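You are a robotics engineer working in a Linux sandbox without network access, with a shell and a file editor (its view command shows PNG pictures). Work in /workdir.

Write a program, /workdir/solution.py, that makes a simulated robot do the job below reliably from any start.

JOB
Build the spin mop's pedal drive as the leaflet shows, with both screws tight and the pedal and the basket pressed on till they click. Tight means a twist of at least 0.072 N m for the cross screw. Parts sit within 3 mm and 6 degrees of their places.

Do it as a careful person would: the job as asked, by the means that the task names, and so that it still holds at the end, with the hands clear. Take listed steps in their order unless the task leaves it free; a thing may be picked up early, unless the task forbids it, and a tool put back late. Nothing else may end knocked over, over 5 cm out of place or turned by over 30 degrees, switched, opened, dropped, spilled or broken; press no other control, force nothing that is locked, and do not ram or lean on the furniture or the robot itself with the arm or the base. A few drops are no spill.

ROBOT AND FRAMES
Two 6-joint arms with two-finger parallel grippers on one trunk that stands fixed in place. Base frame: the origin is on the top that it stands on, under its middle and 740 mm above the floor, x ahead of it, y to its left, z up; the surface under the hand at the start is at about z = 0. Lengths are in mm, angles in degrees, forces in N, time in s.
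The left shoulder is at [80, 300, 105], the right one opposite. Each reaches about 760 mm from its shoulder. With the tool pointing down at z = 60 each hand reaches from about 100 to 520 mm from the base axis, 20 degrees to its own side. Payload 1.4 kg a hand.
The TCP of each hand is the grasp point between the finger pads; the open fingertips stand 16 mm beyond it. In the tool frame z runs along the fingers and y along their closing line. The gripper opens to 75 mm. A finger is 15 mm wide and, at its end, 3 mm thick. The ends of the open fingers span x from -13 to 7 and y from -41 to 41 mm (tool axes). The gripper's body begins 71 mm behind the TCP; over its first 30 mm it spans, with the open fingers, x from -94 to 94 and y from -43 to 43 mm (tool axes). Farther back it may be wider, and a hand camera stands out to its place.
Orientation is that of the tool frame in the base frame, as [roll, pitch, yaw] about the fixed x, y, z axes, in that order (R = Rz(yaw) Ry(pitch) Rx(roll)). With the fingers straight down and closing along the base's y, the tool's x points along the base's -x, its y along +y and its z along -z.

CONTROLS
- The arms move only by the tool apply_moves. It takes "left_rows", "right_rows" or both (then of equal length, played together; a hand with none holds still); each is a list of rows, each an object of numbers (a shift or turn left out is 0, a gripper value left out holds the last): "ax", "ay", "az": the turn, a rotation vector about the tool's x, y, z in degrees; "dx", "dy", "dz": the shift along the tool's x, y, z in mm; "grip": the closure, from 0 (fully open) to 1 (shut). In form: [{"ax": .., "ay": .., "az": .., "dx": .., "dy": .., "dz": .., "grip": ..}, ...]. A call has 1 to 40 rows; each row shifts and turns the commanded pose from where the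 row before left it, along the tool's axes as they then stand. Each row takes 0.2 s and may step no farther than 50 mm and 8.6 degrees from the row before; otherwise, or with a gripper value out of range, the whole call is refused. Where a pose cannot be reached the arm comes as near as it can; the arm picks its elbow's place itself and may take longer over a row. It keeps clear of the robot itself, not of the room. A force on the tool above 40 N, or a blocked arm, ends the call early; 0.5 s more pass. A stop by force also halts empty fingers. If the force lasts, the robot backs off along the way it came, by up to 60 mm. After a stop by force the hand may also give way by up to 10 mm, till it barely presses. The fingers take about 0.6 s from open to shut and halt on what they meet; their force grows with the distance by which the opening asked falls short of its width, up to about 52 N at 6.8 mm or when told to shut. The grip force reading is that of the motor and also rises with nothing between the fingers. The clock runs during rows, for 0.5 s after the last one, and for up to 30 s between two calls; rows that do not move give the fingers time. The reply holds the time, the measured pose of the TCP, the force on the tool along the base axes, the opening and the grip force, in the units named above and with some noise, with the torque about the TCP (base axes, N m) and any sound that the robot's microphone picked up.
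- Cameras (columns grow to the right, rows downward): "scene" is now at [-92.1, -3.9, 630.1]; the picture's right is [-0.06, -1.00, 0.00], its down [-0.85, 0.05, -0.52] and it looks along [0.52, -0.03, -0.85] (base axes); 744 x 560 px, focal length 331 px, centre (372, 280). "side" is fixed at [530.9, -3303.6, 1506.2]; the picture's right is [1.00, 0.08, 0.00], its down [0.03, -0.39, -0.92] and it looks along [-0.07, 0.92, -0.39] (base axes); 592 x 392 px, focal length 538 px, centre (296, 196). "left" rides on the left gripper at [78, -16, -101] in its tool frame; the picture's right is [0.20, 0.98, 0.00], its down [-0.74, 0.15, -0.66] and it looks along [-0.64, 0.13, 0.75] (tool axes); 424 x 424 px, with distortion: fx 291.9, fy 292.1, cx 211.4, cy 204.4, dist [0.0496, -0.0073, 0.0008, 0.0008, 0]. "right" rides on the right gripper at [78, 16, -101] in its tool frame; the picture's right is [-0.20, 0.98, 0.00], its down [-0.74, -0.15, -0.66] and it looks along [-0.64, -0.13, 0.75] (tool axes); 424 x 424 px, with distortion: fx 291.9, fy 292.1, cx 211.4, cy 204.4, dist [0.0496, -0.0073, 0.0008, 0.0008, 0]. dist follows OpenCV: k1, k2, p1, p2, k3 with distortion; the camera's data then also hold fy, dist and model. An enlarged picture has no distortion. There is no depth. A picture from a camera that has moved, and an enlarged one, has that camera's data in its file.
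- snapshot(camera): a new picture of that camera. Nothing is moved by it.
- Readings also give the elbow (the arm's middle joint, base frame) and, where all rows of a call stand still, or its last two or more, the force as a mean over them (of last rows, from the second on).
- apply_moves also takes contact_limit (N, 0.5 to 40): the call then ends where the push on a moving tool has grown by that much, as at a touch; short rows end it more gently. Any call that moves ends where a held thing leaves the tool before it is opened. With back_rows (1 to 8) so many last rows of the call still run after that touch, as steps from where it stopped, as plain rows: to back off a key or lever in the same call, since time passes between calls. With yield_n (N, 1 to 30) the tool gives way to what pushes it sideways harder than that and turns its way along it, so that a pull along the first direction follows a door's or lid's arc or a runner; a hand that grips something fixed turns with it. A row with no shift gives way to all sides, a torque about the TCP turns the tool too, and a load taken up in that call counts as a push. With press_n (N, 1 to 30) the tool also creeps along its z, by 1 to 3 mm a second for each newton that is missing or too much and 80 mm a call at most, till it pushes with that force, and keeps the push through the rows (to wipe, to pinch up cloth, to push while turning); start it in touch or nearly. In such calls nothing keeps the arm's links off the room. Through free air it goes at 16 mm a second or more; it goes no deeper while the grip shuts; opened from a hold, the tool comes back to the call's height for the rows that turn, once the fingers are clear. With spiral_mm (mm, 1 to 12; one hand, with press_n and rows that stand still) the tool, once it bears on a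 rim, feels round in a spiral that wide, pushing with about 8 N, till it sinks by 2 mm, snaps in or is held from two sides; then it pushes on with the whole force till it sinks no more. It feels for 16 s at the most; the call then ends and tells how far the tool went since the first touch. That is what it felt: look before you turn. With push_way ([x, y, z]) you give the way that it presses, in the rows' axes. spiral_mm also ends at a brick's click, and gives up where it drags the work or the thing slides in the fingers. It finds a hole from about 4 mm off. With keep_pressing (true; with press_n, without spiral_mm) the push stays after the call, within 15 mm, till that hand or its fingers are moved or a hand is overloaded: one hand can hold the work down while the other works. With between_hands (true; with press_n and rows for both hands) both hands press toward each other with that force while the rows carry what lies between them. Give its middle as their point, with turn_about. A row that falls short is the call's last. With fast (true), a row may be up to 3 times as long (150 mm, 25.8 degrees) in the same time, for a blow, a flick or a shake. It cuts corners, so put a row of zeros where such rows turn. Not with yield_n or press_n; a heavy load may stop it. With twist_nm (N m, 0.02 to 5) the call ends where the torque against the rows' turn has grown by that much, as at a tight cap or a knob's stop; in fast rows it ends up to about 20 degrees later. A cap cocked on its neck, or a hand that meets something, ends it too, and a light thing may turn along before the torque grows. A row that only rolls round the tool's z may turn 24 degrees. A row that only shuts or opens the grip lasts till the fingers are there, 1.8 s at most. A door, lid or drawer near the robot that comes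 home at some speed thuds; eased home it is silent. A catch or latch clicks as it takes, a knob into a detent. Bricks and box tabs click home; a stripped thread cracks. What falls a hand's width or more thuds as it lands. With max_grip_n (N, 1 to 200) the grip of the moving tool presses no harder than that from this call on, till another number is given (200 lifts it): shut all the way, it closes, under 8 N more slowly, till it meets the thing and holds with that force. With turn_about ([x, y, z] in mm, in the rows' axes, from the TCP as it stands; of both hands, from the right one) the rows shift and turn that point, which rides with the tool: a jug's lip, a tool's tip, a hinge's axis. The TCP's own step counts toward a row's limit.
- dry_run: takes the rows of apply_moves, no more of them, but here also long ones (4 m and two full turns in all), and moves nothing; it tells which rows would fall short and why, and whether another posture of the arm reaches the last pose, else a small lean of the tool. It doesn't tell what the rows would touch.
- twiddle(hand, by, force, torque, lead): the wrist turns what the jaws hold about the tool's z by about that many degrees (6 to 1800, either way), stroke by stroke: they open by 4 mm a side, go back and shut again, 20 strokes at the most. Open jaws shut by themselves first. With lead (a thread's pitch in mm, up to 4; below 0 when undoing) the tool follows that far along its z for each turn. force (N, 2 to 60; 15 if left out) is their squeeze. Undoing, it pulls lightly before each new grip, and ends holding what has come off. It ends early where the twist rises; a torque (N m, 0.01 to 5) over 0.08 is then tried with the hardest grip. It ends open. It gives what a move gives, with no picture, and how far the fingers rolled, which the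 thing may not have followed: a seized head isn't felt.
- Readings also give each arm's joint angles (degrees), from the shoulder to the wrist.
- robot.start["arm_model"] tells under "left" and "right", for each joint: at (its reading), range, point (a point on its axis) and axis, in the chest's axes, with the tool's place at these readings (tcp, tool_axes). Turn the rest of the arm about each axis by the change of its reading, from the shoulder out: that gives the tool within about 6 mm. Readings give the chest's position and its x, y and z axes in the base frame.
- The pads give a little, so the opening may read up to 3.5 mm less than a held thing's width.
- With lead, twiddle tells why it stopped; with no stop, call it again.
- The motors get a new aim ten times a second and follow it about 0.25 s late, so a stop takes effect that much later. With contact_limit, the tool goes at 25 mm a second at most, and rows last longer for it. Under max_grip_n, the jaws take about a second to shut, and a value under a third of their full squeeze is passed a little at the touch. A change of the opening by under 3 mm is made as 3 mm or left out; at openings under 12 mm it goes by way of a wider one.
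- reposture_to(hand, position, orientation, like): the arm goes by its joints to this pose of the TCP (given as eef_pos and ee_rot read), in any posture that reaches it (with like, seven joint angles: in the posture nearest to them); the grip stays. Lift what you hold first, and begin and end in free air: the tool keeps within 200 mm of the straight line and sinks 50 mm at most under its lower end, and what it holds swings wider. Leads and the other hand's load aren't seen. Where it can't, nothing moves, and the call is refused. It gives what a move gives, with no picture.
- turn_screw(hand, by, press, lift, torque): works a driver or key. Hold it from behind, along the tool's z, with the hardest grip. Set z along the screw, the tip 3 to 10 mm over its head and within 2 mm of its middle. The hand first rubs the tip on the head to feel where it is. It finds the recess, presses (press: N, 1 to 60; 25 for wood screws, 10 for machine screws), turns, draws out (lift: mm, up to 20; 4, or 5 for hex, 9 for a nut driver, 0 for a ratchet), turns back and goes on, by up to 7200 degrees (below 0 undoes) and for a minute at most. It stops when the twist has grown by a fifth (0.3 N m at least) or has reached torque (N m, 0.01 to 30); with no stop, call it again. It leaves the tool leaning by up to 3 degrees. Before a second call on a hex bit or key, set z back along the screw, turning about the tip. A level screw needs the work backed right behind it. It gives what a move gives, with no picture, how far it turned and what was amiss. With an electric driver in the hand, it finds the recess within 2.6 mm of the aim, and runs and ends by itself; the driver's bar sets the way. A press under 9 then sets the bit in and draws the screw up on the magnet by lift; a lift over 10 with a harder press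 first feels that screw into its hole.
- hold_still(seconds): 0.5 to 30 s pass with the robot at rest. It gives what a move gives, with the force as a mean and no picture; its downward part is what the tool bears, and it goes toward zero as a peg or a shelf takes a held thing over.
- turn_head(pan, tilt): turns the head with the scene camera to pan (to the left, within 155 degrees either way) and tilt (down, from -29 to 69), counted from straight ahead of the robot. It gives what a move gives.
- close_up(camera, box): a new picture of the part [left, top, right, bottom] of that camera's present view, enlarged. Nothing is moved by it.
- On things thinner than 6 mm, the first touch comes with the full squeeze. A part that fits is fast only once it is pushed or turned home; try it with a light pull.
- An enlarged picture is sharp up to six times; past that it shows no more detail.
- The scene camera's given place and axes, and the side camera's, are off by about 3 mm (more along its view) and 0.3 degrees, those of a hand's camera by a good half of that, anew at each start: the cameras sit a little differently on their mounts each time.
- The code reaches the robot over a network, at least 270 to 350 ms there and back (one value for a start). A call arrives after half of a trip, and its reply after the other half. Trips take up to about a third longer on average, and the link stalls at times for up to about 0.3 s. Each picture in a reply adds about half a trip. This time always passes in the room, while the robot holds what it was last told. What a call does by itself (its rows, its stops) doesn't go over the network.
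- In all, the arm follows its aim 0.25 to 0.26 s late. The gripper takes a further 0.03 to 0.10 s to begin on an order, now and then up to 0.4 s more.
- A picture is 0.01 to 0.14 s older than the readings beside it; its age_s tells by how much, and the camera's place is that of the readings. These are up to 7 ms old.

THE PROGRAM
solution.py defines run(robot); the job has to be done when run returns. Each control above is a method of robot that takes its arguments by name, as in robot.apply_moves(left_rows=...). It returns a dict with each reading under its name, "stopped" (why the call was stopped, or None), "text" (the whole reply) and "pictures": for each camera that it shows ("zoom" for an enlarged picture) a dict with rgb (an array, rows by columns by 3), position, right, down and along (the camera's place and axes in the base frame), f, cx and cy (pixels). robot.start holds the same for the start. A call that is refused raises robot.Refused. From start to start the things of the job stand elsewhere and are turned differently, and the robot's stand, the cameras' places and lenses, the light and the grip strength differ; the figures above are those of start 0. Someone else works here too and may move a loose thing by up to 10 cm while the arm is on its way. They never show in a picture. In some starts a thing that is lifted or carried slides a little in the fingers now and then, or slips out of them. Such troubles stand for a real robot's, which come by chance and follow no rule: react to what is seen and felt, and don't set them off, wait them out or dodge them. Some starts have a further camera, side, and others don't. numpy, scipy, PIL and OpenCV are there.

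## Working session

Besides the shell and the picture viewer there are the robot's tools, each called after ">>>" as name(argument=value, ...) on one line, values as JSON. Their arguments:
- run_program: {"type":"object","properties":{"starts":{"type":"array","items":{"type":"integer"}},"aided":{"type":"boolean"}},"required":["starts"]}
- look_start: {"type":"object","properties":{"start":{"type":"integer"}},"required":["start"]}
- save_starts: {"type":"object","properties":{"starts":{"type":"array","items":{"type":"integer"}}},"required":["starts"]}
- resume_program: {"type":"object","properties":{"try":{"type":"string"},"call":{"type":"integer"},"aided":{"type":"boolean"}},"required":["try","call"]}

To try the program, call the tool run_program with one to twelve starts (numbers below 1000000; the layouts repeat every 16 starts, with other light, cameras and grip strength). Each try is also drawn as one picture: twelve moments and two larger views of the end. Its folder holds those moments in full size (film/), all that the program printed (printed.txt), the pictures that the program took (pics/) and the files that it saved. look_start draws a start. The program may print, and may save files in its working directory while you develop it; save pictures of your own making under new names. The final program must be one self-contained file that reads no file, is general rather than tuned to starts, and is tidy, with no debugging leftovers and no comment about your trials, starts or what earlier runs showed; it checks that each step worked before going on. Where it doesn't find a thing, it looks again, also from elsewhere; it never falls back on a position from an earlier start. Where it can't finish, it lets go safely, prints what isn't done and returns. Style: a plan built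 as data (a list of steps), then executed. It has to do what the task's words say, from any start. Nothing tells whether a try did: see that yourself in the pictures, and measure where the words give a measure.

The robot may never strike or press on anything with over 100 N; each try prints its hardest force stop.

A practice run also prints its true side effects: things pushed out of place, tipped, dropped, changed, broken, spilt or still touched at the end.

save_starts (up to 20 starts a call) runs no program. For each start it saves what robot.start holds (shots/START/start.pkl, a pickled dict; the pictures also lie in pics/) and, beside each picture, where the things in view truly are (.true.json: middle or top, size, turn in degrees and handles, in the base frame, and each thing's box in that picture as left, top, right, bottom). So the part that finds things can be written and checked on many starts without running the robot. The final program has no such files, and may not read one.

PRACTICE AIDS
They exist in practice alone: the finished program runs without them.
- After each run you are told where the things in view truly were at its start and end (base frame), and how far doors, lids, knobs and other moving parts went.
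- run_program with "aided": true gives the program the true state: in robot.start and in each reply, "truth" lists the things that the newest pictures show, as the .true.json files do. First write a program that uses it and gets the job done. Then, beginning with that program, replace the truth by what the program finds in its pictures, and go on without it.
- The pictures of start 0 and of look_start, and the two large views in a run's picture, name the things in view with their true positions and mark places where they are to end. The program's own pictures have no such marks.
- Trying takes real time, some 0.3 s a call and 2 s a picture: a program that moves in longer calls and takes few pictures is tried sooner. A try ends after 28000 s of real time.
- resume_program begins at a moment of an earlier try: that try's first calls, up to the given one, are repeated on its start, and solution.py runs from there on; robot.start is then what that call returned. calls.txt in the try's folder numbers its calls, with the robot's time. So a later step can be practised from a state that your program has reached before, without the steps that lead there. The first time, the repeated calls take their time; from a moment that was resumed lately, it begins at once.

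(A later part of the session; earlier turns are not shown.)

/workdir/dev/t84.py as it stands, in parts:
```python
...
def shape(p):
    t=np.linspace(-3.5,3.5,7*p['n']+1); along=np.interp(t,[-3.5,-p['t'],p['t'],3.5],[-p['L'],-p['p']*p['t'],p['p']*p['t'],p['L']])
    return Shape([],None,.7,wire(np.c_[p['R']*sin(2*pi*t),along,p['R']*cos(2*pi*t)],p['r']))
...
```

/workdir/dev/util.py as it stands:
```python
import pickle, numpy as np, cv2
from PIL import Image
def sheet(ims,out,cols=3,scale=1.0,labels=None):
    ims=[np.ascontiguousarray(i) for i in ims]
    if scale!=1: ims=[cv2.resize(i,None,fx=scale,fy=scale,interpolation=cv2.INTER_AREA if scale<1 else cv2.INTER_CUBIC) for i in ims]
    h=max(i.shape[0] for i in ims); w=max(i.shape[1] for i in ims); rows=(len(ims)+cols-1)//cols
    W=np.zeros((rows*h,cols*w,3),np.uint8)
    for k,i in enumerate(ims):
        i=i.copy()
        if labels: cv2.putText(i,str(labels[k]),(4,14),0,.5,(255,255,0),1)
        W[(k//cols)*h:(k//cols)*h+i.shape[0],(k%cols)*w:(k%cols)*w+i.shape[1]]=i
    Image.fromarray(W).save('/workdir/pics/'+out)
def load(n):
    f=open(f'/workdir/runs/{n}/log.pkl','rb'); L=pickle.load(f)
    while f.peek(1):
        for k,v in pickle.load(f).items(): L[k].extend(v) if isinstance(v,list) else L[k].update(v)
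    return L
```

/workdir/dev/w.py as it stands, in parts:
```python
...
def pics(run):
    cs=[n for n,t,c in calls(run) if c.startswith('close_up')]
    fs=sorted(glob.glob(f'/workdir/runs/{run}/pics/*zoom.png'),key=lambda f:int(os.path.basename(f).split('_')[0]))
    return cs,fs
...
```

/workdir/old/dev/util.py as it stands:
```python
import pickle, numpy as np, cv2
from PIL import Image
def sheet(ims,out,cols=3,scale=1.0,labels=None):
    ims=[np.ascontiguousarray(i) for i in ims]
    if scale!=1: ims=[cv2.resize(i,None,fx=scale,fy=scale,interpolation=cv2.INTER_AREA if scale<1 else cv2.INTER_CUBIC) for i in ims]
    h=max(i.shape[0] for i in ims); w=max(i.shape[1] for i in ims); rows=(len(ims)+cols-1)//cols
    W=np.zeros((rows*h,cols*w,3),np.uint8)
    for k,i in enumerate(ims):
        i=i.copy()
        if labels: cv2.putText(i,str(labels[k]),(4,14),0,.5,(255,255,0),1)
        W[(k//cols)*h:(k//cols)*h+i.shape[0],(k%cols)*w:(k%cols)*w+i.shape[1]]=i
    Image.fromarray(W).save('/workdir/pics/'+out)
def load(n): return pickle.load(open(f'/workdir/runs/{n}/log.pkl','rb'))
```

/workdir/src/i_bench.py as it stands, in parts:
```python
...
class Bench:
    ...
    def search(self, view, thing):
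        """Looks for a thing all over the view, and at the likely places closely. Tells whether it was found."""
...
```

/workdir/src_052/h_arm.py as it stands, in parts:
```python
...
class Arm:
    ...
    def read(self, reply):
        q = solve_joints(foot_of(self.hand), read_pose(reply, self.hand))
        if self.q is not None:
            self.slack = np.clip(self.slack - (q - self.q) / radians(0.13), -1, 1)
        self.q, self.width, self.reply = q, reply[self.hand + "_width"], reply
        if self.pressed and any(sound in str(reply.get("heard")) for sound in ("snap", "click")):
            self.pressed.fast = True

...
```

View /workdir/pics/a.png

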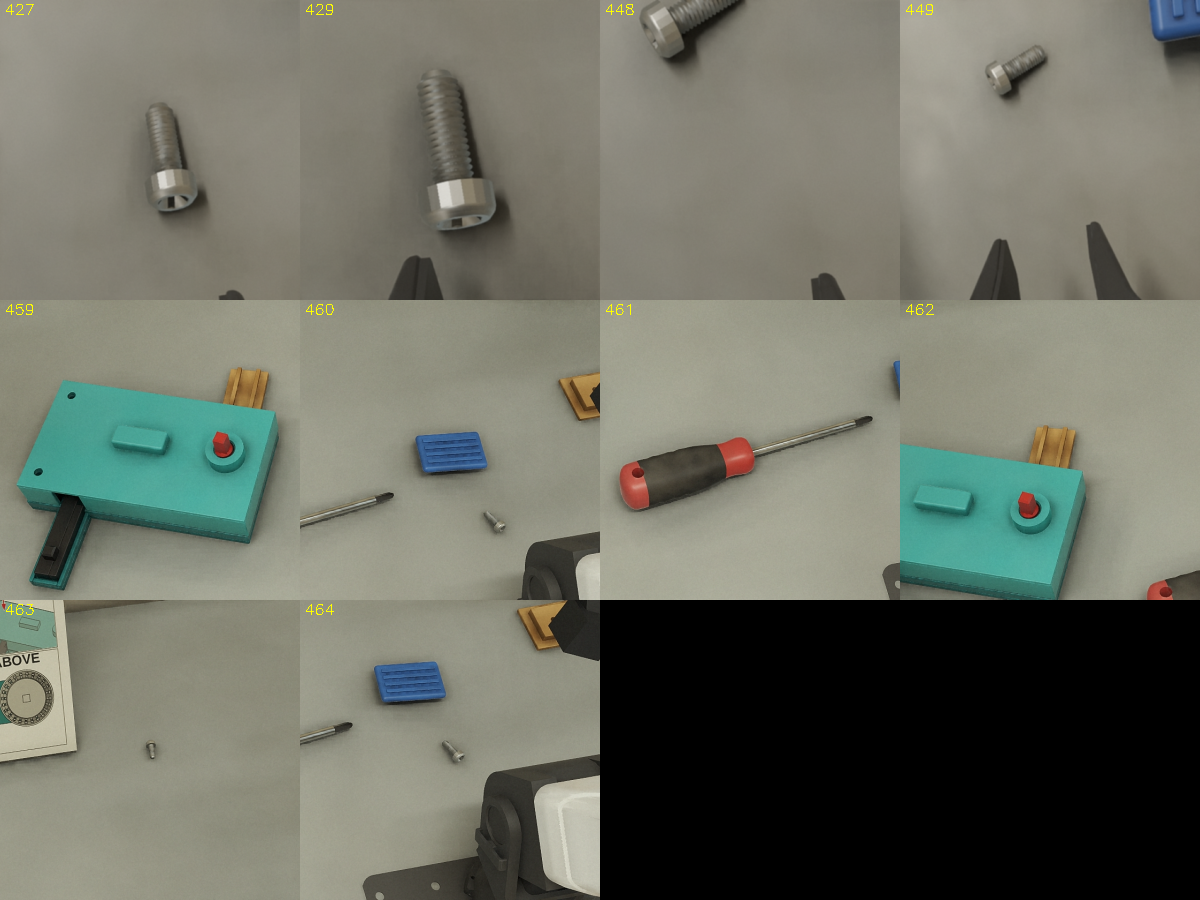

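```bash
cd /workdir/dev && for s in 101 108 110 106 100 103; do echo $s: $(grep hold_still ../runs/052_start$s/calls.txt | cut -d' ' -f1); done; grep -n "hold_still" ../src/*.py | cut -c1-140; cat ../src/h_arm.py
```

```text
101: 403 514 523 661 684 685 686 707 708
108: 439 587 599 621
110: 467 580 906
106: 908
100: 180 660 747
103: 790 1258
../src/o_work.py:17:        reply, host = self.robot.hold_still(seconds=0.5), self.things[step.host]
# ---------------------------------------------------------------- moving an arm

class Arm:
    """One arm. 'q' is what its joints read, 'goal' what they should and 'aim' what they were last told; poses are
    true ones, by the calibration. The joints stick: each stops short by a lag, which is learnt for both directions and added to the next order.
    'station' holds the postures in which it works while the other arm moves; without one it is folded up for that.
    'banned' lists the postures that the robot has refused it, and 'pressed' is the thing whose click it listens for."""
    STIFFNESS = 1000 * np.array([80, 80, 80, 10, 10, 10.0])
    LAG = radians([[-0.22, -0.43, -0.3, -0.19, -0.37, -0.28], [0.22, 0.65, 0.35, 0.21, 0.33, 0.3]])

    def __init__(self, robot, hand, model):
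        self.robot, self.hand, self.model = robot, hand, model
        self.lag, self.creep = self.LAG.copy(), self.LAG - self.LAG.mean(0)
        self.q, self.aim, self.goal, self.slack = None, None, None, np.zeros(6)
        self.load, self.grasp, self.squeeze, self.station, self.pressed, self.banned = None, None, None, None, None, []
        self.read(robot.start)

    def read(self, reply):
        q = solve_joints(foot_of(self.hand), read_pose(reply, self.hand))
        if self.q is not None:
            self.slack = np.clip(self.slack - (q - self.q) / radians(0.13), -1, 1)
        self.q, self.width, self.reply = q, reply[self.hand + "_width"], reply
        if self.pressed and any(sound in str(reply.get("heard")) for sound in ("snap", "click")):
            self.pressed.fast = True

    @property
    def frames(self):
        return self.model.frames(self.hand, self.q, self.slack)

    @property
    def pose(self):
        return self.frames[-1]

    @property
    def force(self):
        return np.array(self.reply[self.hand + "_contact_force"])

    @property
    def guarded(self):
        """Whether the robot keeps the arm from coming nearer to its body."""
        return "robot's body" in self.reply["text"] or self.reply.get(f"{self.hand} joints allow a turn about the tool's z of") == [0, 0]

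    def twist(self, point):
        """The torque on the tool, in N m, about the vertical through a point."""
        return self.reply[self.hand + "_wrist_torque"][2] + np.cross(self.pose[:3, 3] - point, self.force)[2] / 1000

    def joints_for(self, T):
        """What the joints read when the tool has gone from here to the poses T."""
        true = solve_joints(self.model.foot(self.hand), T)
        travel = true - self.q - self.model.offsets(self.hand, self.slack)
        return true - self.model.offsets(self.hand, np.clip(self.slack - travel / radians(0.03), -1, 1))

    def levers(self, point, frames=None):
        """How a point that rides with the tool moves with each joint."""
        return np.array([np.cross(F[:3, axis], point - F[:3, 3]) for F, axis in zip(frames or self.frames, AXES)]).T

    def anchor(self):
        """Tells the arm to be where it is, so that the aim is known."""
        self.aim, place = self.q, {key: self.reply[f"{self.hand}_{name}"] for key, name in (("position", "eef_pos"), ("orientation", "ee_rot"))}
        with suppress(self.robot.Refused):
            self.read(self.robot.reposture_to(hand=self.hand, **place))

    def rows_for(self, aims):
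        """The rows that lead through these aims of the joints."""
        if self.aim is None:
            self.anchor()
        poses = chain(foot_of(self.hand), np.r_[[self.aim], aims])[-1]
        steps = to_twist(inv(poses[:-1]) @ poses[1:]) * [1, 1, 1, 180 / pi, 180 / pi, 180 / pi]
        return [dict(zip(("dx", "dy", "dz", "ax", "ay", "az"), step)) for step in steps.tolist()]

    def first_refused(self, path):
        """The number of the first posture of a path that the robot says it would not take; None if it would take all."""
        with suppress(self.robot.Refused):
            short = re.search(r"fall short: row (\d+)", self.robot.dry_run(**{self.hand + "_rows": self.rows_for(path)})["text"])
            return short and int(short[1]) - 1

    def send(self, aims, width=None, **options):
        """Plays rows through these aims of the joints. Tells whether all of them ran."""
        rows = self.rows_for(aims)
        sizes = norm(np.reshape([list(row.values()) for row in rows], (-1, 2, 3)), axis=2) / [49.5, 8.5]
        long = np.flatnonzero(sizes.max(1) > (3 if "fast" in options else 1))
        if len(long):
            return self.send(np.insert(aims, long, (np.r_[[self.aim], aims][long] + aims[long]) / 2, axis=0), width, **options)
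        if width is not None:
            rows = [dict(row, grip=float(np.clip(1 - width / 75, 0, 1))) for row in rows]
        for first in range(0, len(rows), 40):
            self.read(self.robot.apply_moves(**{self.hand + "_rows": rows[first:first + 40]}, **options))
            self.banned += [self.q] * self.guarded
            if self.reply["stopped"] or self.guarded or any("out of reach" in key for key in self.reply):
                self.aim = None
                return False
        self.aim = aims[-1]
        return True

    def glide(self, aim, rows):
        if self.aim is None:
            self.anchor()
        return self.send(np.linspace(self.aim, aim, rows + 1)[1:])

    def led(self, path):
        """The aims that make the joints follow a path; a joint that is to stay keeps its aim."""
        travel = np.diff(np.r_[[self.q], path], axis=0)
        ahead = np.cumsum(travel[::-1], axis=0)[::-1]
        way = np.tanh(np.where(np.abs(travel) > radians(0.1), travel, ahead[0]) / radians(0.06))
        aims = path - self.lag.mean(0) + way * (self.lag[1] - self.lag[0]) / 2
        return aims if self.aim is None else np.where(travel.any(0), aims, self.aim)

    def relax(self):
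        """Stops pushing, by aiming each joint at where it is."""
        self.send(self.q[None] - self.lag.mean(0))

    def can_follow(self, path):
        """Whether a path keeps within the joints' ranges, or leaves them no further than the arm now does."""
        return leeway(path).min() >= min(0, leeway(self.q) - 0.005)

    def follow(self, path, width=None, free=True):
        """Moves along a path of joint readings. In free air the lags are learnt from where it ends."""
        if not self.can_follow(path):
            raise Trouble(f"the {self.hand} hand cannot reach that far")
        self.goal, whole = path[-1], np.r_[[self.q], path]
        if not self.send(self.led(path), width):
            self.give_way(whole)
        self.learn((path[-1] - whole[max(len(path) - 3, 0)]) * free)

    def give_way(self, path):
        """Reports a stop on this path. Where the robot has kept the arm off its body, that first goes back a little."""
        why = "too near the body" if self.guarded else self.reply["stopped"] or "out of reach"
        if self.guarded:
            self.send(path[np.argmin(norm(path - self.q, axis=1))::-1][:7])
        raise Trouble(f"the {self.hand} arm was stopped: {why}")

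    def learn(self, last):
        """Learns the lags of the joints that have just moved by 'last' in free air.
        A large surprise comes from a load or a drift of the aim, and so holds for both directions."""
        side = (last < 0).astype(int), np.arange(6)
        surprise = (np.abs(last) > radians(0.1)) * np.clip(self.q - self.aim - self.lag[side], -0.02, 0.02)
        usual = np.clip(surprise, -0.006, 0.006)
        self.lag[side] += 0.2 * usual
        self.lag += surprise - 0.85 * usual

    def refresh(self):
        """Forgets the aim and the lags, which loads and contacts have shifted."""
        self.aim, self.lag = None, self.LAG.copy()

    def between(self, A, B, step):
        """Poses on the straight way from A to B, at most 'step' mm apart and closer at the end."""
        twist = to_twist(inv(A) @ B)
        n = int(max(norm(twist[:3]), 250 * norm(twist[3:])) / step) + 1
        return np.array([A @ from_twist(twist * k / n) for k in [*range(1, n), n - 0.4, n - 0.1, n]])

    def line(self, T, step=15, width=None, free=True):
        self.follow(self.joints_for(self.between(self.pose, T, step)), width, free)

    def lifted(self, T, height):
        """The posture from which the shoulder alone lets the tool down by this much, to the pose T."""
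        q = self.joints_for(T)
        return q - np.eye(6)[1] * height / norm(T[:2, 3] - self.model.frames(self.hand, q)[1][:2, 3])

    def hover(self, T, height, step=8):
        """Goes to where the shoulder alone lets the tool down to the pose T, by about this height."""
        self.line(self.model.frames(self.hand, self.lifted(T, height), self.slack)[-1], step)
        if self.pose[2, 3] < T[2, 3] + height - 3:
            self.rise(T[2, 3] + height - self.pose[2, 3])

    def trimmed(self, T, point, radius):
        """The posture, reached by shoulder and wrist alone, that has a point of the tool where the pose T has it and is
        turned alike about the vertical; and how far each joint's share of the way moves things within this radius."""
        q = self.q.copy()
        for _ in range(3):
            frames = self.model.frames(self.hand, q, self.slack)
            here = carry(frames[-1], point)
            levers = np.r_[self.levers(here, frames), [[radius * F[2, axis] for F, axis in zip(frames, AXES)]]]
            miss = np.r_[carry(T, point) - here, radius * yaw_of(T @ inv(frames[-1]))]
            joints = [1, 3, 4, 5] if abs(levers[3, 5]) > 20 else max([1, 3, 4], [1, 3, 5], key=lambda j: abs(np.linalg.det(levers[:3, j])))
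            q[joints] += np.linalg.solve(levers[:len(joints), joints], miss[:len(joints)])
        return q, np.abs(q - self.q) * norm(levers, axis=0)

    def settle(self, T, point, radius=0.0, within=0.5):
        """Moves the wrist till the shoulder alone would let a point of the tool down to where the pose T has it.
        Small steps would only make a joint stick and jump, so one that is off backs away and creeps up anew."""
        upper_arm = self.q[:3]
        for tries in range(9):
            self.goal, misses = self.trimmed(T, point, radius)
            off = (misses > within + 0.07 * tries) & (np.arange(6) > 2)
            if not off.any():
                break
            side = (self.levers(carry(self.pose, point))[2] > 0).astype(int), np.arange(6)
            before, aim = self.q, np.r_[upper_arm, (self.goal - off * self.creep[side])[3:]] - self.lag.mean(0)
            if not self.send(aim + np.outer([1, 1, 0.7, 0.45, 0.25, 0.1, 0], radians(1.2) * off * (2 * side[0] - 1))):
                self.give_way(before[None])
            self.creep[side] += 0.3 * off * np.clip(self.q - self.goal, -0.01, 0.01)
            self.learn((self.q - before) * ~off * (np.abs(self.q - before) > radians(0.3)))
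        say('settled after', tries)

    def sink(self, T, point, patience=1.5):
        """Lets a point of the tool down by the shoulder alone, to the height that the pose T has it at, or till the
        shoulder has fallen behind by 'patience' degrees. Gives how far it has stayed above that height."""
        behind, shoulder = 0.0, self.q[1] - self.lag[0, 1] - radians(0.2)
        for _ in range(60):
            here = carry(self.pose, point)
            above, lever = here[2] - carry(T, point)[2], -self.levers(here)[2, 1]
            if above < 0.8 or behind > radians(patience):
                break
            step = np.clip(0.7 * above / lever, radians(0.25), radians(0.6 + 100 / lever))
            aim = self.goal + np.clip(0.5 * (self.goal - self.q), -0.003, 0.003) - self.lag.mean(0)
            aim[1] = shoulder = shoulder + step
            if not self.glide(aim, 3):
                break
            moved = (here[2] - carry(self.pose, point)[2]) / lever
            behind = 0.0 if moved > 0.6 * step else behind + step - moved
        return carry(self.pose, point)[2] - carry(T, point)[2]

    def swoop(self, path, T, width):
        """Opens the fingers, hurries along a path and lets the tool down by the shoulder to the pose T."""
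        drop = np.linspace(self.lifted(T, 11), self.joints_for(T) + radians(0.6) * np.eye(6)[1], 5)
        path = np.r_[path, [(path[-1] + drop[0]) / 2, drop[0]]]
        if not self.can_follow(np.r_[path, drop]):
            raise Trouble(f"the {self.hand} hand cannot reach that far")
        if not self.send(np.r_[[self.q - self.lag.mean(0)] * 2, self.led(path), drop[1:] - self.lag.mean(0)], width, fast=True):
            self.give_way(path)

    def pushing(self, posture, point, force):
        """How far beyond a posture the joints must strive for the tool, held up there, to push down at this point of it and not lean."""
        frames = self.model.frames(self.hand, posture, self.slack)
        return -force * self.levers(carry(frames[-1], point), frames)[2] / self.STIFFNESS

    def push(self, posture, point, force):
        aim = posture - self.lag.mean(0) + self.pushing(posture, point, force)
        if leeway(aim) < 0 or not self.glide(aim, 4):
            raise Trouble(f"the {self.hand} arm cannot push there")

    def rise(self, height):
        """Lifts the tool by the shoulder alone."""
        goal = self.pose[2, 3] + height
        for more in (0, 1.5, 3, 4.5):
            angle = (goal + more - self.pose[2, 3]) / norm(self.levers(self.pose[:3, 3])[:, 1])
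            self.follow(self.q - np.outer([0.4, 0.8, 1], np.eye(6)[1] * angle))
            if self.pose[2, 3] > goal - 1.5 - 0.1 * height:
                return

    @property
    def grips(self):
        """Whether the shut fingers stand as far apart as they should on the thing."""
        return -self.grasp.give < self.width - self.grasp.width < 1.5

    def check_grip(self):
        if not self.grips:
            raise Trouble(f"the {self.load.name} has slipped from the fingers")

    def set_fingers(self, width, squeeze=None):
        options = {} if squeeze in (None, self.squeeze) else {"max_grip_n": squeeze}
        self.squeeze = squeeze or self.squeeze
        if self.aim is None:
            self.anchor()
        self.send(self.aim[None], width, **options)
```

```bash
cd /workdir/dev && python w.py 052_start101 -c 492 524; python w.py 052_start108 -c 562 660; python w.py 052_start110 -c 556 610; cat > ww.py <<'E'
"""ww.py 052 101:500-510 108:570 ..."""
from w import *
ims=[];labs=[]
for a in sys.argv[2:]:
    s,r=a.split(':'); run=f'{sys.argv[1]}_start{s}'; cs,fs=pics(run)
    for n,f in zip(cs,fs):
        if int(r.split('-')[0])<=n<=int(r.split('-')[-1]): ims.append(np.array(Image.open(f).convert('RGB'))); labs.append(f'{s}:{n}')
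s=424 if len(ims)<=6 else 300
ims=[cv2.resize(im,(int(im.shape[1]*s/im.shape[0]),s),interpolation=cv2.INTER_AREA) for im in ims]
sheet([im[:,(im.shape[1]-s)//2:][:,:s].copy() for im in ims],'a.png',3 if s==424 else 4,1,labs)
E
```

```text
212 212

492 704s P[460, -64, 130] f826 a 
494 706s P[469, -70, 107] f1753 
495 707s P[469, -70, 107] f1167 a a a a a a a a a a a a a a a a a a h r d a 
518 743s P[434, -111, 125] f1404 
519 744s P[434, -111, 125] f828 a 
521 747s P[446, -114, 102] f1755 
522 748s P[446, -114, 102] f1148 h r
368 368

562 844s P[213, 132, 157] f366 r d a 
566 850s P[306, -33, 119] f1366 a 
568 854s P[328, -44, 95] f1624 a a a a a a a a a a a a a a a a a a h r a d a r d a 
595 902s P[432, -132, 178] f1317 a 
597 905s P[444, -142, 154] f1753 
598 906s P[444, -142, 154] f1131 h r a d a 
604 918s P[-95, 11, 628] f618 
605 918s P[-95, 11, 628] f618 
606 919s P[-95, 11, 628] f618 
607 920s P[-95, 11, 628] f618 
608 920s P[-95, 11, 628] f1853 
609 921s P[-95, 11, 628] f1854 
610 922s P[-95, 11, 628] f1854 
611 923s P[-95, 11, 628] f1662 
612 924s P[-95, 11, 628] f1854 
613 924s P[-95, 11, 628] f1853 
614 925s P[-95, 11, 628] f1854 
615 926s P[-95, 11, 628] f1854 r d a 
619 934s P[299, 76, 116] f1384 
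620 934s P[299, 76, 116] f815 h r a d a 
626 944s P[-95, 11, 628] f618 
627 944s P[-95, 11, 628] f618 
628 945s P[-95, 11, 628] f618 
629 945s P[-95, 11, 628] f618 
630 946s P[-95, 11, 628] f1854 
631 946s P[-95, 11, 628] f1854 
632 947s P[-95, 11, 628] f1854 
633 948s P[-95, 11, 628] f1662 
634 949s P[-95, 11, 628] f1854 
635 950s P[-95, 11, 628] f1853 
636 950s P[-95, 11, 628] f1854 
637 952s P[-95, 11, 628] f1854 r d a 
641 959s P[363, 47, 160] f1383 a 
643 962s P[366, 44, 138] f1751 a a a a a a a a a a a a a 
657 984s P[369, 45, 142] f1751 d a 
660 990s P[244, -436, 160] f1755
332 332
a a 
558 800s P[360, 111, 217] f375 
559 801s P[360, 111, 217] f1753 d a r d a 
565 815s P[197, -280, 174] f1409 a 
567 817s P[189, -287, 145] f1751 a a a a a a a a a a a a h r a r d a 
586 847s P[165, -263, 162] f1398 a 
588 850s P[164, -261, 132] f1755 a a a a a a a a a a a 
600 867s P[167, -261, 147] f1751 d a 
603 874s P[201, -398, 166] f1753 a a a a a a a
```

```bash
cd /workdir/dev && python ww.py 052 101:492-522 108:566-598 110:565-600
```

```text
(no output)
```

View /workdir/pics/a.png

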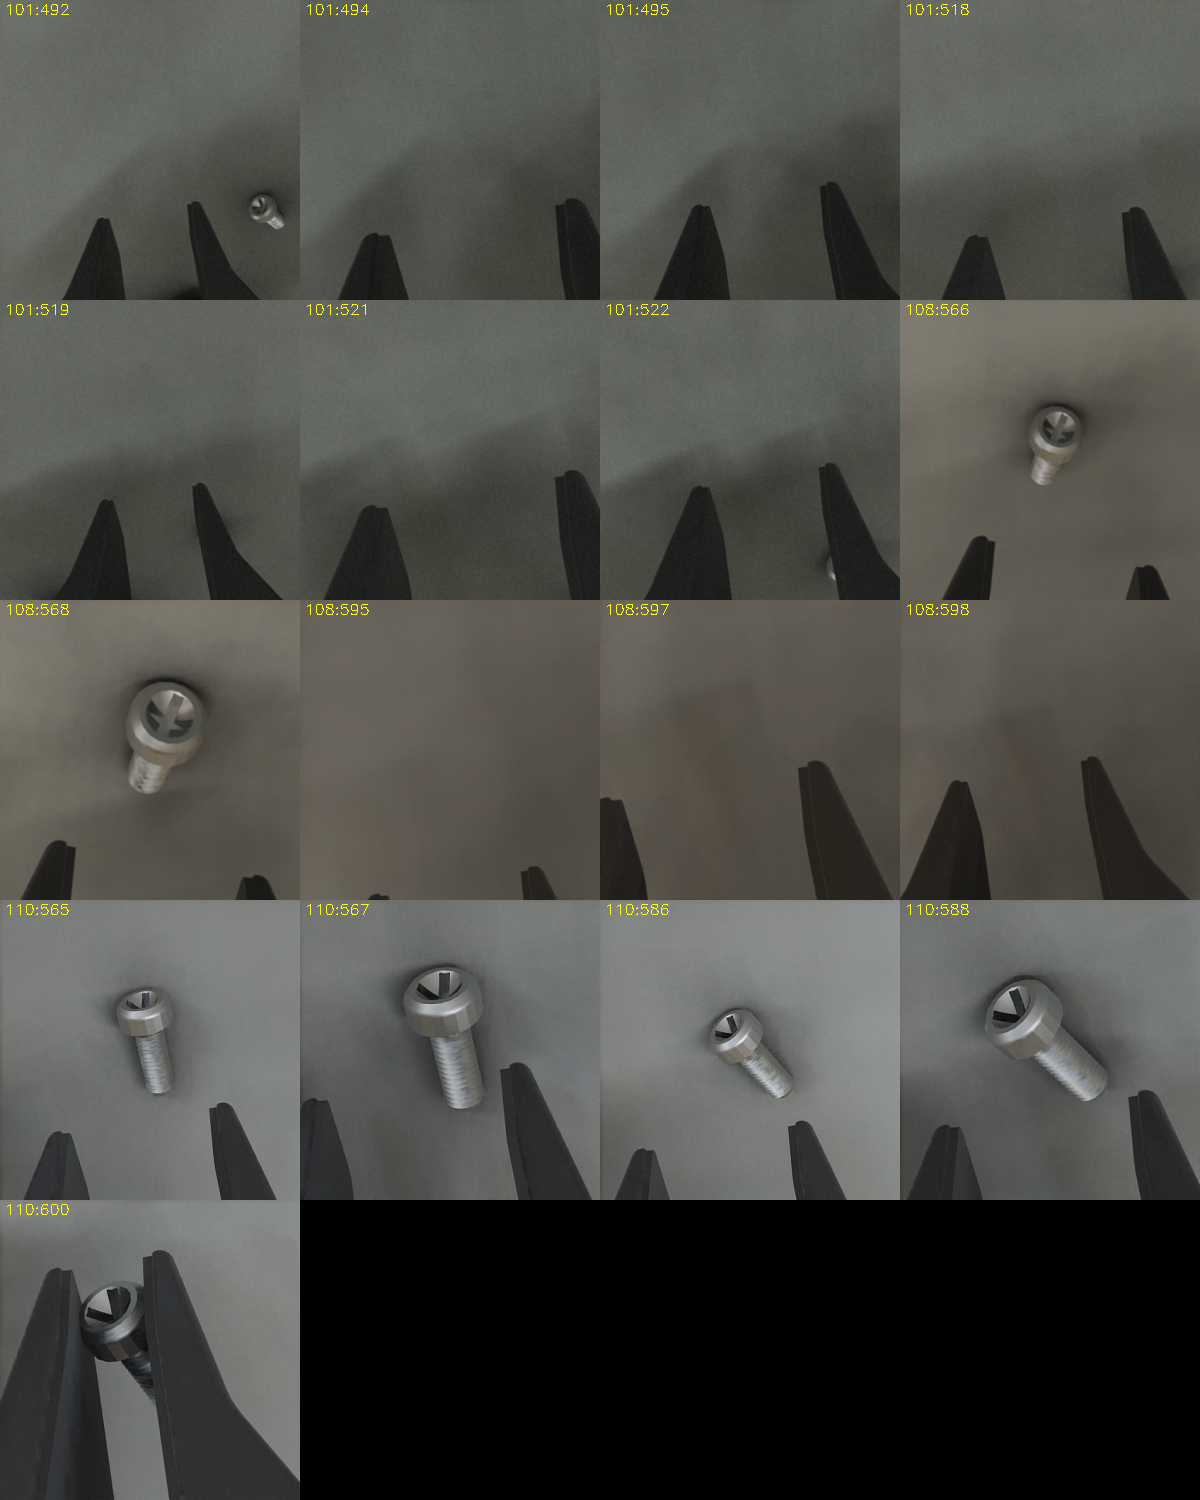

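```bash
cd /workdir/dev && python w.py 052_start101 -c 425 492; python - <<'E'
import glob,re
for f in sorted(glob.glob('/workdir/runs/04[5-9]_*/log.txt')+glob.glob('/workdir/runs/05*/log.txt')):
    L=open(f).read().splitlines(); cur=None; out=[]
    for i,l in enumerate(L):
        m=re.search(r'\] (.*) direct ',l)
        if m: cur=m[1]
        if 'pick miss' in l: pm=re.sub(r'\s+',' ',l.split('pick miss')[1])
        if '] closed' in l and cur and cur.startswith('screw '): out.append(l.split()[0][1:]+pm+' w'+l.split()[-1])
    if out: print(f.split('/')[-2],' | '.join(out))
E
```

```text
212 212
a a a a a 
430 616s P[283, -24, 170] f305 d a 
433 620s P[194, -163, 214] f305 
434 621s P[194, -163, 214] f374 a a a a a a a a a a a a a a a r d a 
453 652s P[221, -101, 185] f394 r d a 
457 656s P[232, -209, 187] f1347 a 
459 659s P[207, -205, 162] f1753 a a a a a a a a a a 
470 675s P[214, -206, 174] f1755 
471 676s P[214, -206, 174] f1296 d a 
474 681s P[176, -32, 89] f1753 
475 682s P[176, -32, 89] f374 a 
477 684s P[178, -31, 66] f397 a a a 
481 689s P[177, -33, 58] f405 a a a a 
486 695s P[156, -39, 83] f423 
487 696s P[156, -39, 83] f1755 r d a 
491 703s P[460, -64, 130] f1402 
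492 704s P[460, -64, 130] f826Traceback (most recent call last):
  File "<stdin>", line 8, in <module>
NameError: name 'pm' is not defined. Did you mean: 'm'?
```

```bash
cd /workdir/dev && python ww.py 052 101:484-491 108:608-620 108:641-657
```

```text
(no output)
```

View /workdir/pics/a.png

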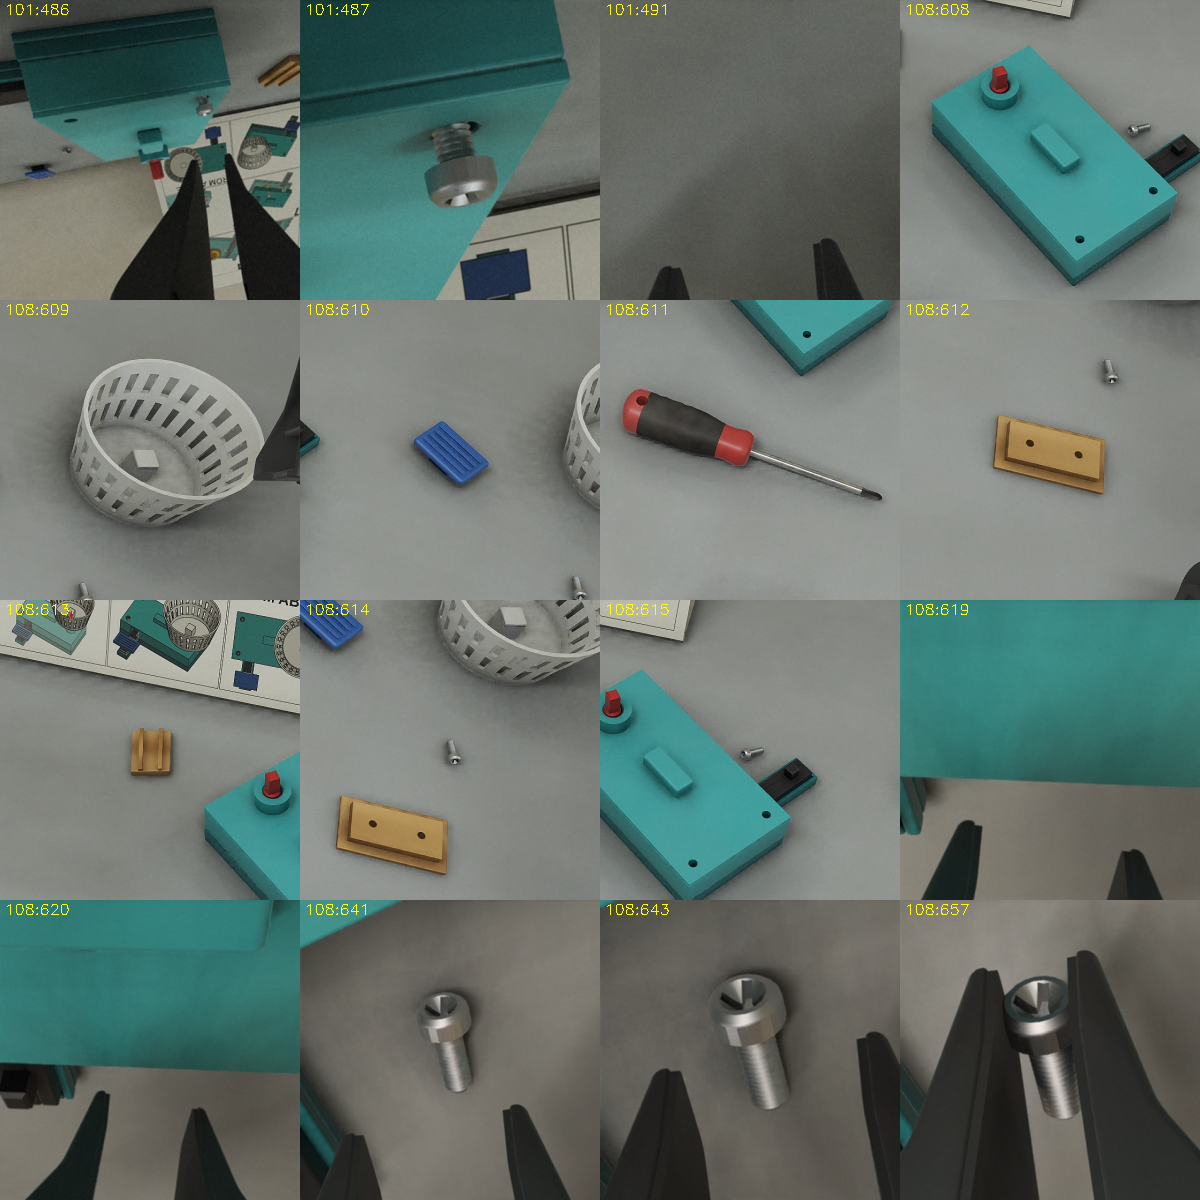

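```bash
cd /workdir/dev && python w.py 052_start101 -c 523 662 | awk '{if($3!=p)printf "\n%s %s%s%s", $1,$3,$4,$5; else printf " %s",$1; p=$3}'; echo; python - <<'E'
import glob,re
for f in sorted(glob.glob('/workdir/runs/04[6-9]_*/log.txt')+glob.glob('/workdir/runs/05*/log.txt')):
    L=open(f).read().splitlines(); cur=None; out=[]; pm=''
    for i,l in enumerate(L):
        m=re.search(r'\] (.*) direct ',l)
        if m: cur=m[1]
        if 'pick miss' in l: pm=re.sub(r'\s+',' ',l.split('pick miss')[1])
        if '] closed' in l and cur and cur.startswith('screw '): out.append(l.split()[0][1:]+pm+' w'+l.split()[-1])
    if out: print(f.split('/')[-2],' | '.join(out))
E
sed -n 1,178p ../src/j_move.py | sed -n '/def vantage/,$p'
```

```text
 212
h ada
528 P[-96,-7,626] 529 530 531 532 533 534 535 536 537 538 539 540 541 542 543 544 545 551 552 553 554 555 556 557 558 559 560 561 562 563 568 569 570 571 572 573 574 575 576 577 578 579 580 581 582 583 584
590 P[175,400,258] 591 592
598 P[188,-386,258] 599 600
606 P[244,318,245]
612 P[200,-306,229] 613 614
620 P[249,362,171]
626 P[233,-436,173]
632 P[263,272,178] 633
639 P[277,-326,163] 640 641 642 643
649 P[145,188,244] 650
656 P[149,-179,246] 657 658 659 660
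048_start32 581 [ 0.88 0.46 -1.16] w7.8 | 618 [ 2.12 -2.15 2.87] w7.8 | 649 [ 1.51 1.68 -1.38] w7.5 | 900 [ 0.38 0.06 -0.78] w26.4
048_start33 431 [-0.02 0.16 0.12] w7.8 | 481 [ 0.99 -0.81 0.95] w7.8
048_start34 926 [0.96 0.92 1.89] w7.8 | 958 [0.28 0.33 0.84] w7.8 | 1002 [0.31 0.82 2.68] w2.9 | 1053 [-0.83 -0.46 0.22] w7.8
048_start35 799 [-1.09 -0.25 -3.63] w0.0 | 836 [ 0.08 -1.77 -2.01] w2.4 | 860 [-2.8 -2.41 -2.42] w15.1 | 937 [ 1.47 0.5 -4.13] w2.2 | 975 [-3.86 -1.23 -4.92] w2.4
048_start36 479 [0.96 0.18 0.72] w7.6 | 520 [ 2.23 -0.22 1.35] w7.6
048_start38 432 [ 0.42 -0.11 2.96] w7.7 | 462 [ 1.07 -0.23 -0.59] w7.7 | 506 [-1.15 0.53 0.31] w7.7
048_start39 555 [1.83 1.67 0.96] w7.8 | 595 [-0.38 -0.57 3.41] w8.1 | 625 [0.55 0.21 1.24] w7.8 | 849 [ 2.29 -0.6 1.84] w26.6
048_start40 643 [ 0.9 1.5 -0.62] w8.0 | 679 [-0.39 0.49 0.42] w8.0
048_start42 679 [1.84 1.95 3.42] w7.8 | 716 [ 0.19 -0.13 0.88] w7.8 | 756 [ 1.32 -1.27 2.15] w7.8 | 784 [ 0.98 0.6 -0.72] w7.6
048_start43 753 [-2.75 1.14 2.61] w7.7 | 788 [ 0.74 -0.14 0.88] w7.7 | 830 [0.45 0.18 2.18] w8.0 | 862 [0.36 0.44 0.18] w7.7
048_start46 548 [ 0.37 -0.03 0.61] w8.3
048_start47 451 [-0.2 -0.19 -0.14] w7.6 | 495 [-1.16 0.39 -0.63] w7.6
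049_start48 447 [ 1.1 -2.16 2.73] w7.8 | 480 [0.68 0.62 0.88] w7.8 | 533 [ 1.13 0.96 -1.78] w7.6
049_start50 490 [-0.37 -1.1 1.75] w8.0 | 526 [0.92 2.18 4.24] w8.0 | 557 [-0.03 0.52 1.65] w8.0
049_start51 454 [0.32 0.74 2.57] w7.8 | 493 [0.87 0.47 0.28] w7.8 | 578 [-0.26 1.07 -1.38] w8.1 | 612 [ 0.75 -0.52 -0.93] w7.8
049_start52 478 [1.35 0.3 3.22] w7.8 | 513 [0.62 0.24 0.79] w7.8 | 560 [1.49 1.33 0.98] w7.8
049_start53 442 [ 0.88 -0.39 1.07] w7.8 | 490 [ 0.32 -0.44 1.08] w7.8
049_start57 500 [-0.11 -0.23 1.31] w7.8 | 536 [ 1.26 0.44 -0.27] w7.5
049_start59 438 [0.47 0.48 0.59] w7.3 | 488 [0.8 0.26 0.8 ] w7.8 | 530 [0.47 0.81 2.95] w7.8 | 589 [ 0.39 -0.12 0.17] w7.8
049_start60 506 [1.9 0.43 2.88] w8.1 | 543 [ 0.29 -0.42 1.43] w7.8 | 587 [-0.63 0.79 1.26] w7.8
049_start61 511 [-0.07 -0.07 -0.3 ] w8.0 | 549 [0.58 0.12 1.04] w8.0 | 581 [-0.31 -1.79 -1.56] w7.6
049_start62 530 [-1.02 -0.46 -5.78] w0.0 | 552 [2.76 0.49 3.55] w8.2 | 583 [ 0.39 1.74 -1.45] w7.4 | 647 [ 0.56 -0.26 0.2 ] w7.8
049_start63 493 [0.11 0.38 0.6 ] w7.7 | 543 [ 0.12 -0.69 0.95] w7.7
050_start10 456 [2.13 0.14 3.28] w7.8 | 489 [ 0.32 1.27 -0.56] w7.8
051_start10 248 [ 0.28 -0.4 -0.13] w7.8 | 289 [ 0.01 -0.75 1.02] w7.8
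051_start8 202 [ 0.77 -0.69 0.48] w8.0 | 284 [-1.23 -1.46 1.7 ] w26.4
    def vantage(self, arm, point, distances, novelty=0.0, slants=(12, 62)):
        """A posture from which the hand's camera looks at the point, so many degrees off the vertical;
        'novelty' favours those that differ from earlier ones."""
        n = 12000
        heading, slant, roll = (radians(self.dice.uniform(*span, n)) for span in ((0, 360), slants, (70, 290)))
        looks, far = turn(2, heading) @ turn(0, pi + slant) @ turn(2, roll), self.dice.uniform(*distances, n)
        tools = pose(looks, point) @ shift(z=-far) @ PAST_FINGERS @ inv(self.model.mount(arm.hand))
        q, obstacles = arm.joints_for(tools), self.obstacles(arm)
        earlier = np.array([s.q for s in self.model.sightings if s.camera == arm.hand] or [arm.q])[-12:]
        fresh = norm((q[:, None] - earlier) * [1, 1.5, 1.5, 1.5, 1.5, 0.7], axis=2).min(1)
        costs = strain(q) - novelty * np.fmin(fresh, 1.8) + far / 100 + 15 * np.maximum(lean_of(tools @ pose(DOWN)) - radians(35), 0)
        hidden = []
        for some in np.array_split(q[np.argsort(costs)[:np.isfinite(costs).sum()]], 20):
            for posture in some[self.room(arm, obstacles, some, arm.width, arm.load) > self.margin(arm)] if len(some) else ():
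                ray = np.linspace(point, self.model.camera(arm.hand, posture)[:3, 3], 20)[5:]
                if obstacles.room(ray, 0).min() > 3:
                    return posture
                hidden.append(posture)
        if not hidden:
            raise Trouble(f"the {arm.hand} hand finds no place to look from")
        return hidden[0]

    def acquaint(self, arm):
        """Calibrates an arm by looking at the larger things from several postures."""
        foot = self.model.foot(arm.hand)[:3, 3]
        marks = [thing for thing in self.known() if not thing.parent and thing.kind.shape.flaw < 0.2 and thing.kind.shape.radius > 25]
        large = sorted((thing for thing in marks if thing.name in ("housing", "cover")), key=lambda thing: norm(thing.middle - foot))
        large = [thing for thing in large if norm(thing.middle - foot) < 560] or large[:1]
        for k, target in enumerate((8 * large)[:8]):
            if self.error(arm.hand) < 8:
                break
            self.travel(arm, self.vantage(arm, target.middle, (210, 300), novelty=4.0 * (k > 0)), 30)
            self.find_mount(arm)
            view = self.picture(arm.hand)
            if self.sight(arm.hand, target, self.error(arm.hand), view):
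                for thing in marks:
                    if thing is not target and norm(view.project(thing.middle) - view.centre) < 0.36 * view.size[0]:
                        self.sight(arm.hand, thing, 12, view)
        if self.error(arm.hand) > 8:
            raise Trouble(f"the {arm.hand} hand's camera does not make out the housing")

    def views(self):
        """Ever more views of the table: from the head with the arms swung aside, and then from the hands."""
        for swing in (0, -65, 50):
            for arm in self.arms.values():
                with suppress(Trouble):
                    self.park(arm, radians(swing) * SIDES[arm.hand])
            yield self.overview()
        for (far, bearing), arm in product(((190, 75), (260, 35), (420, 25), (420, -10), (230, -20), (400, -40), (200, -70)), self.arms.values()):
            with suppress(Trouble):
                self.acquaint(arm)
                point = carry(foot_of(arm.hand) @ spin(radians(bearing) * SIDES[arm.hand]), far * X)
                self.travel(arm, self.vantage(arm, point, (280, 340)), 0)
                yield self.picture(arm.hand)

    def take_stock(self, wanted, most=None):
        """Surveys the table for as long as a wanted thing is missing, in so many views at most."""
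        for view in islice(self.views(), most):
            self.survey(view)
            if all(thing.root.place is not None for thing in wanted):
                return
```

```bash
cd /workdir/dev && python ww.py 052 101:538-545 101:613-614 101:640-643 101:659-660
```

```text
(no output)
```

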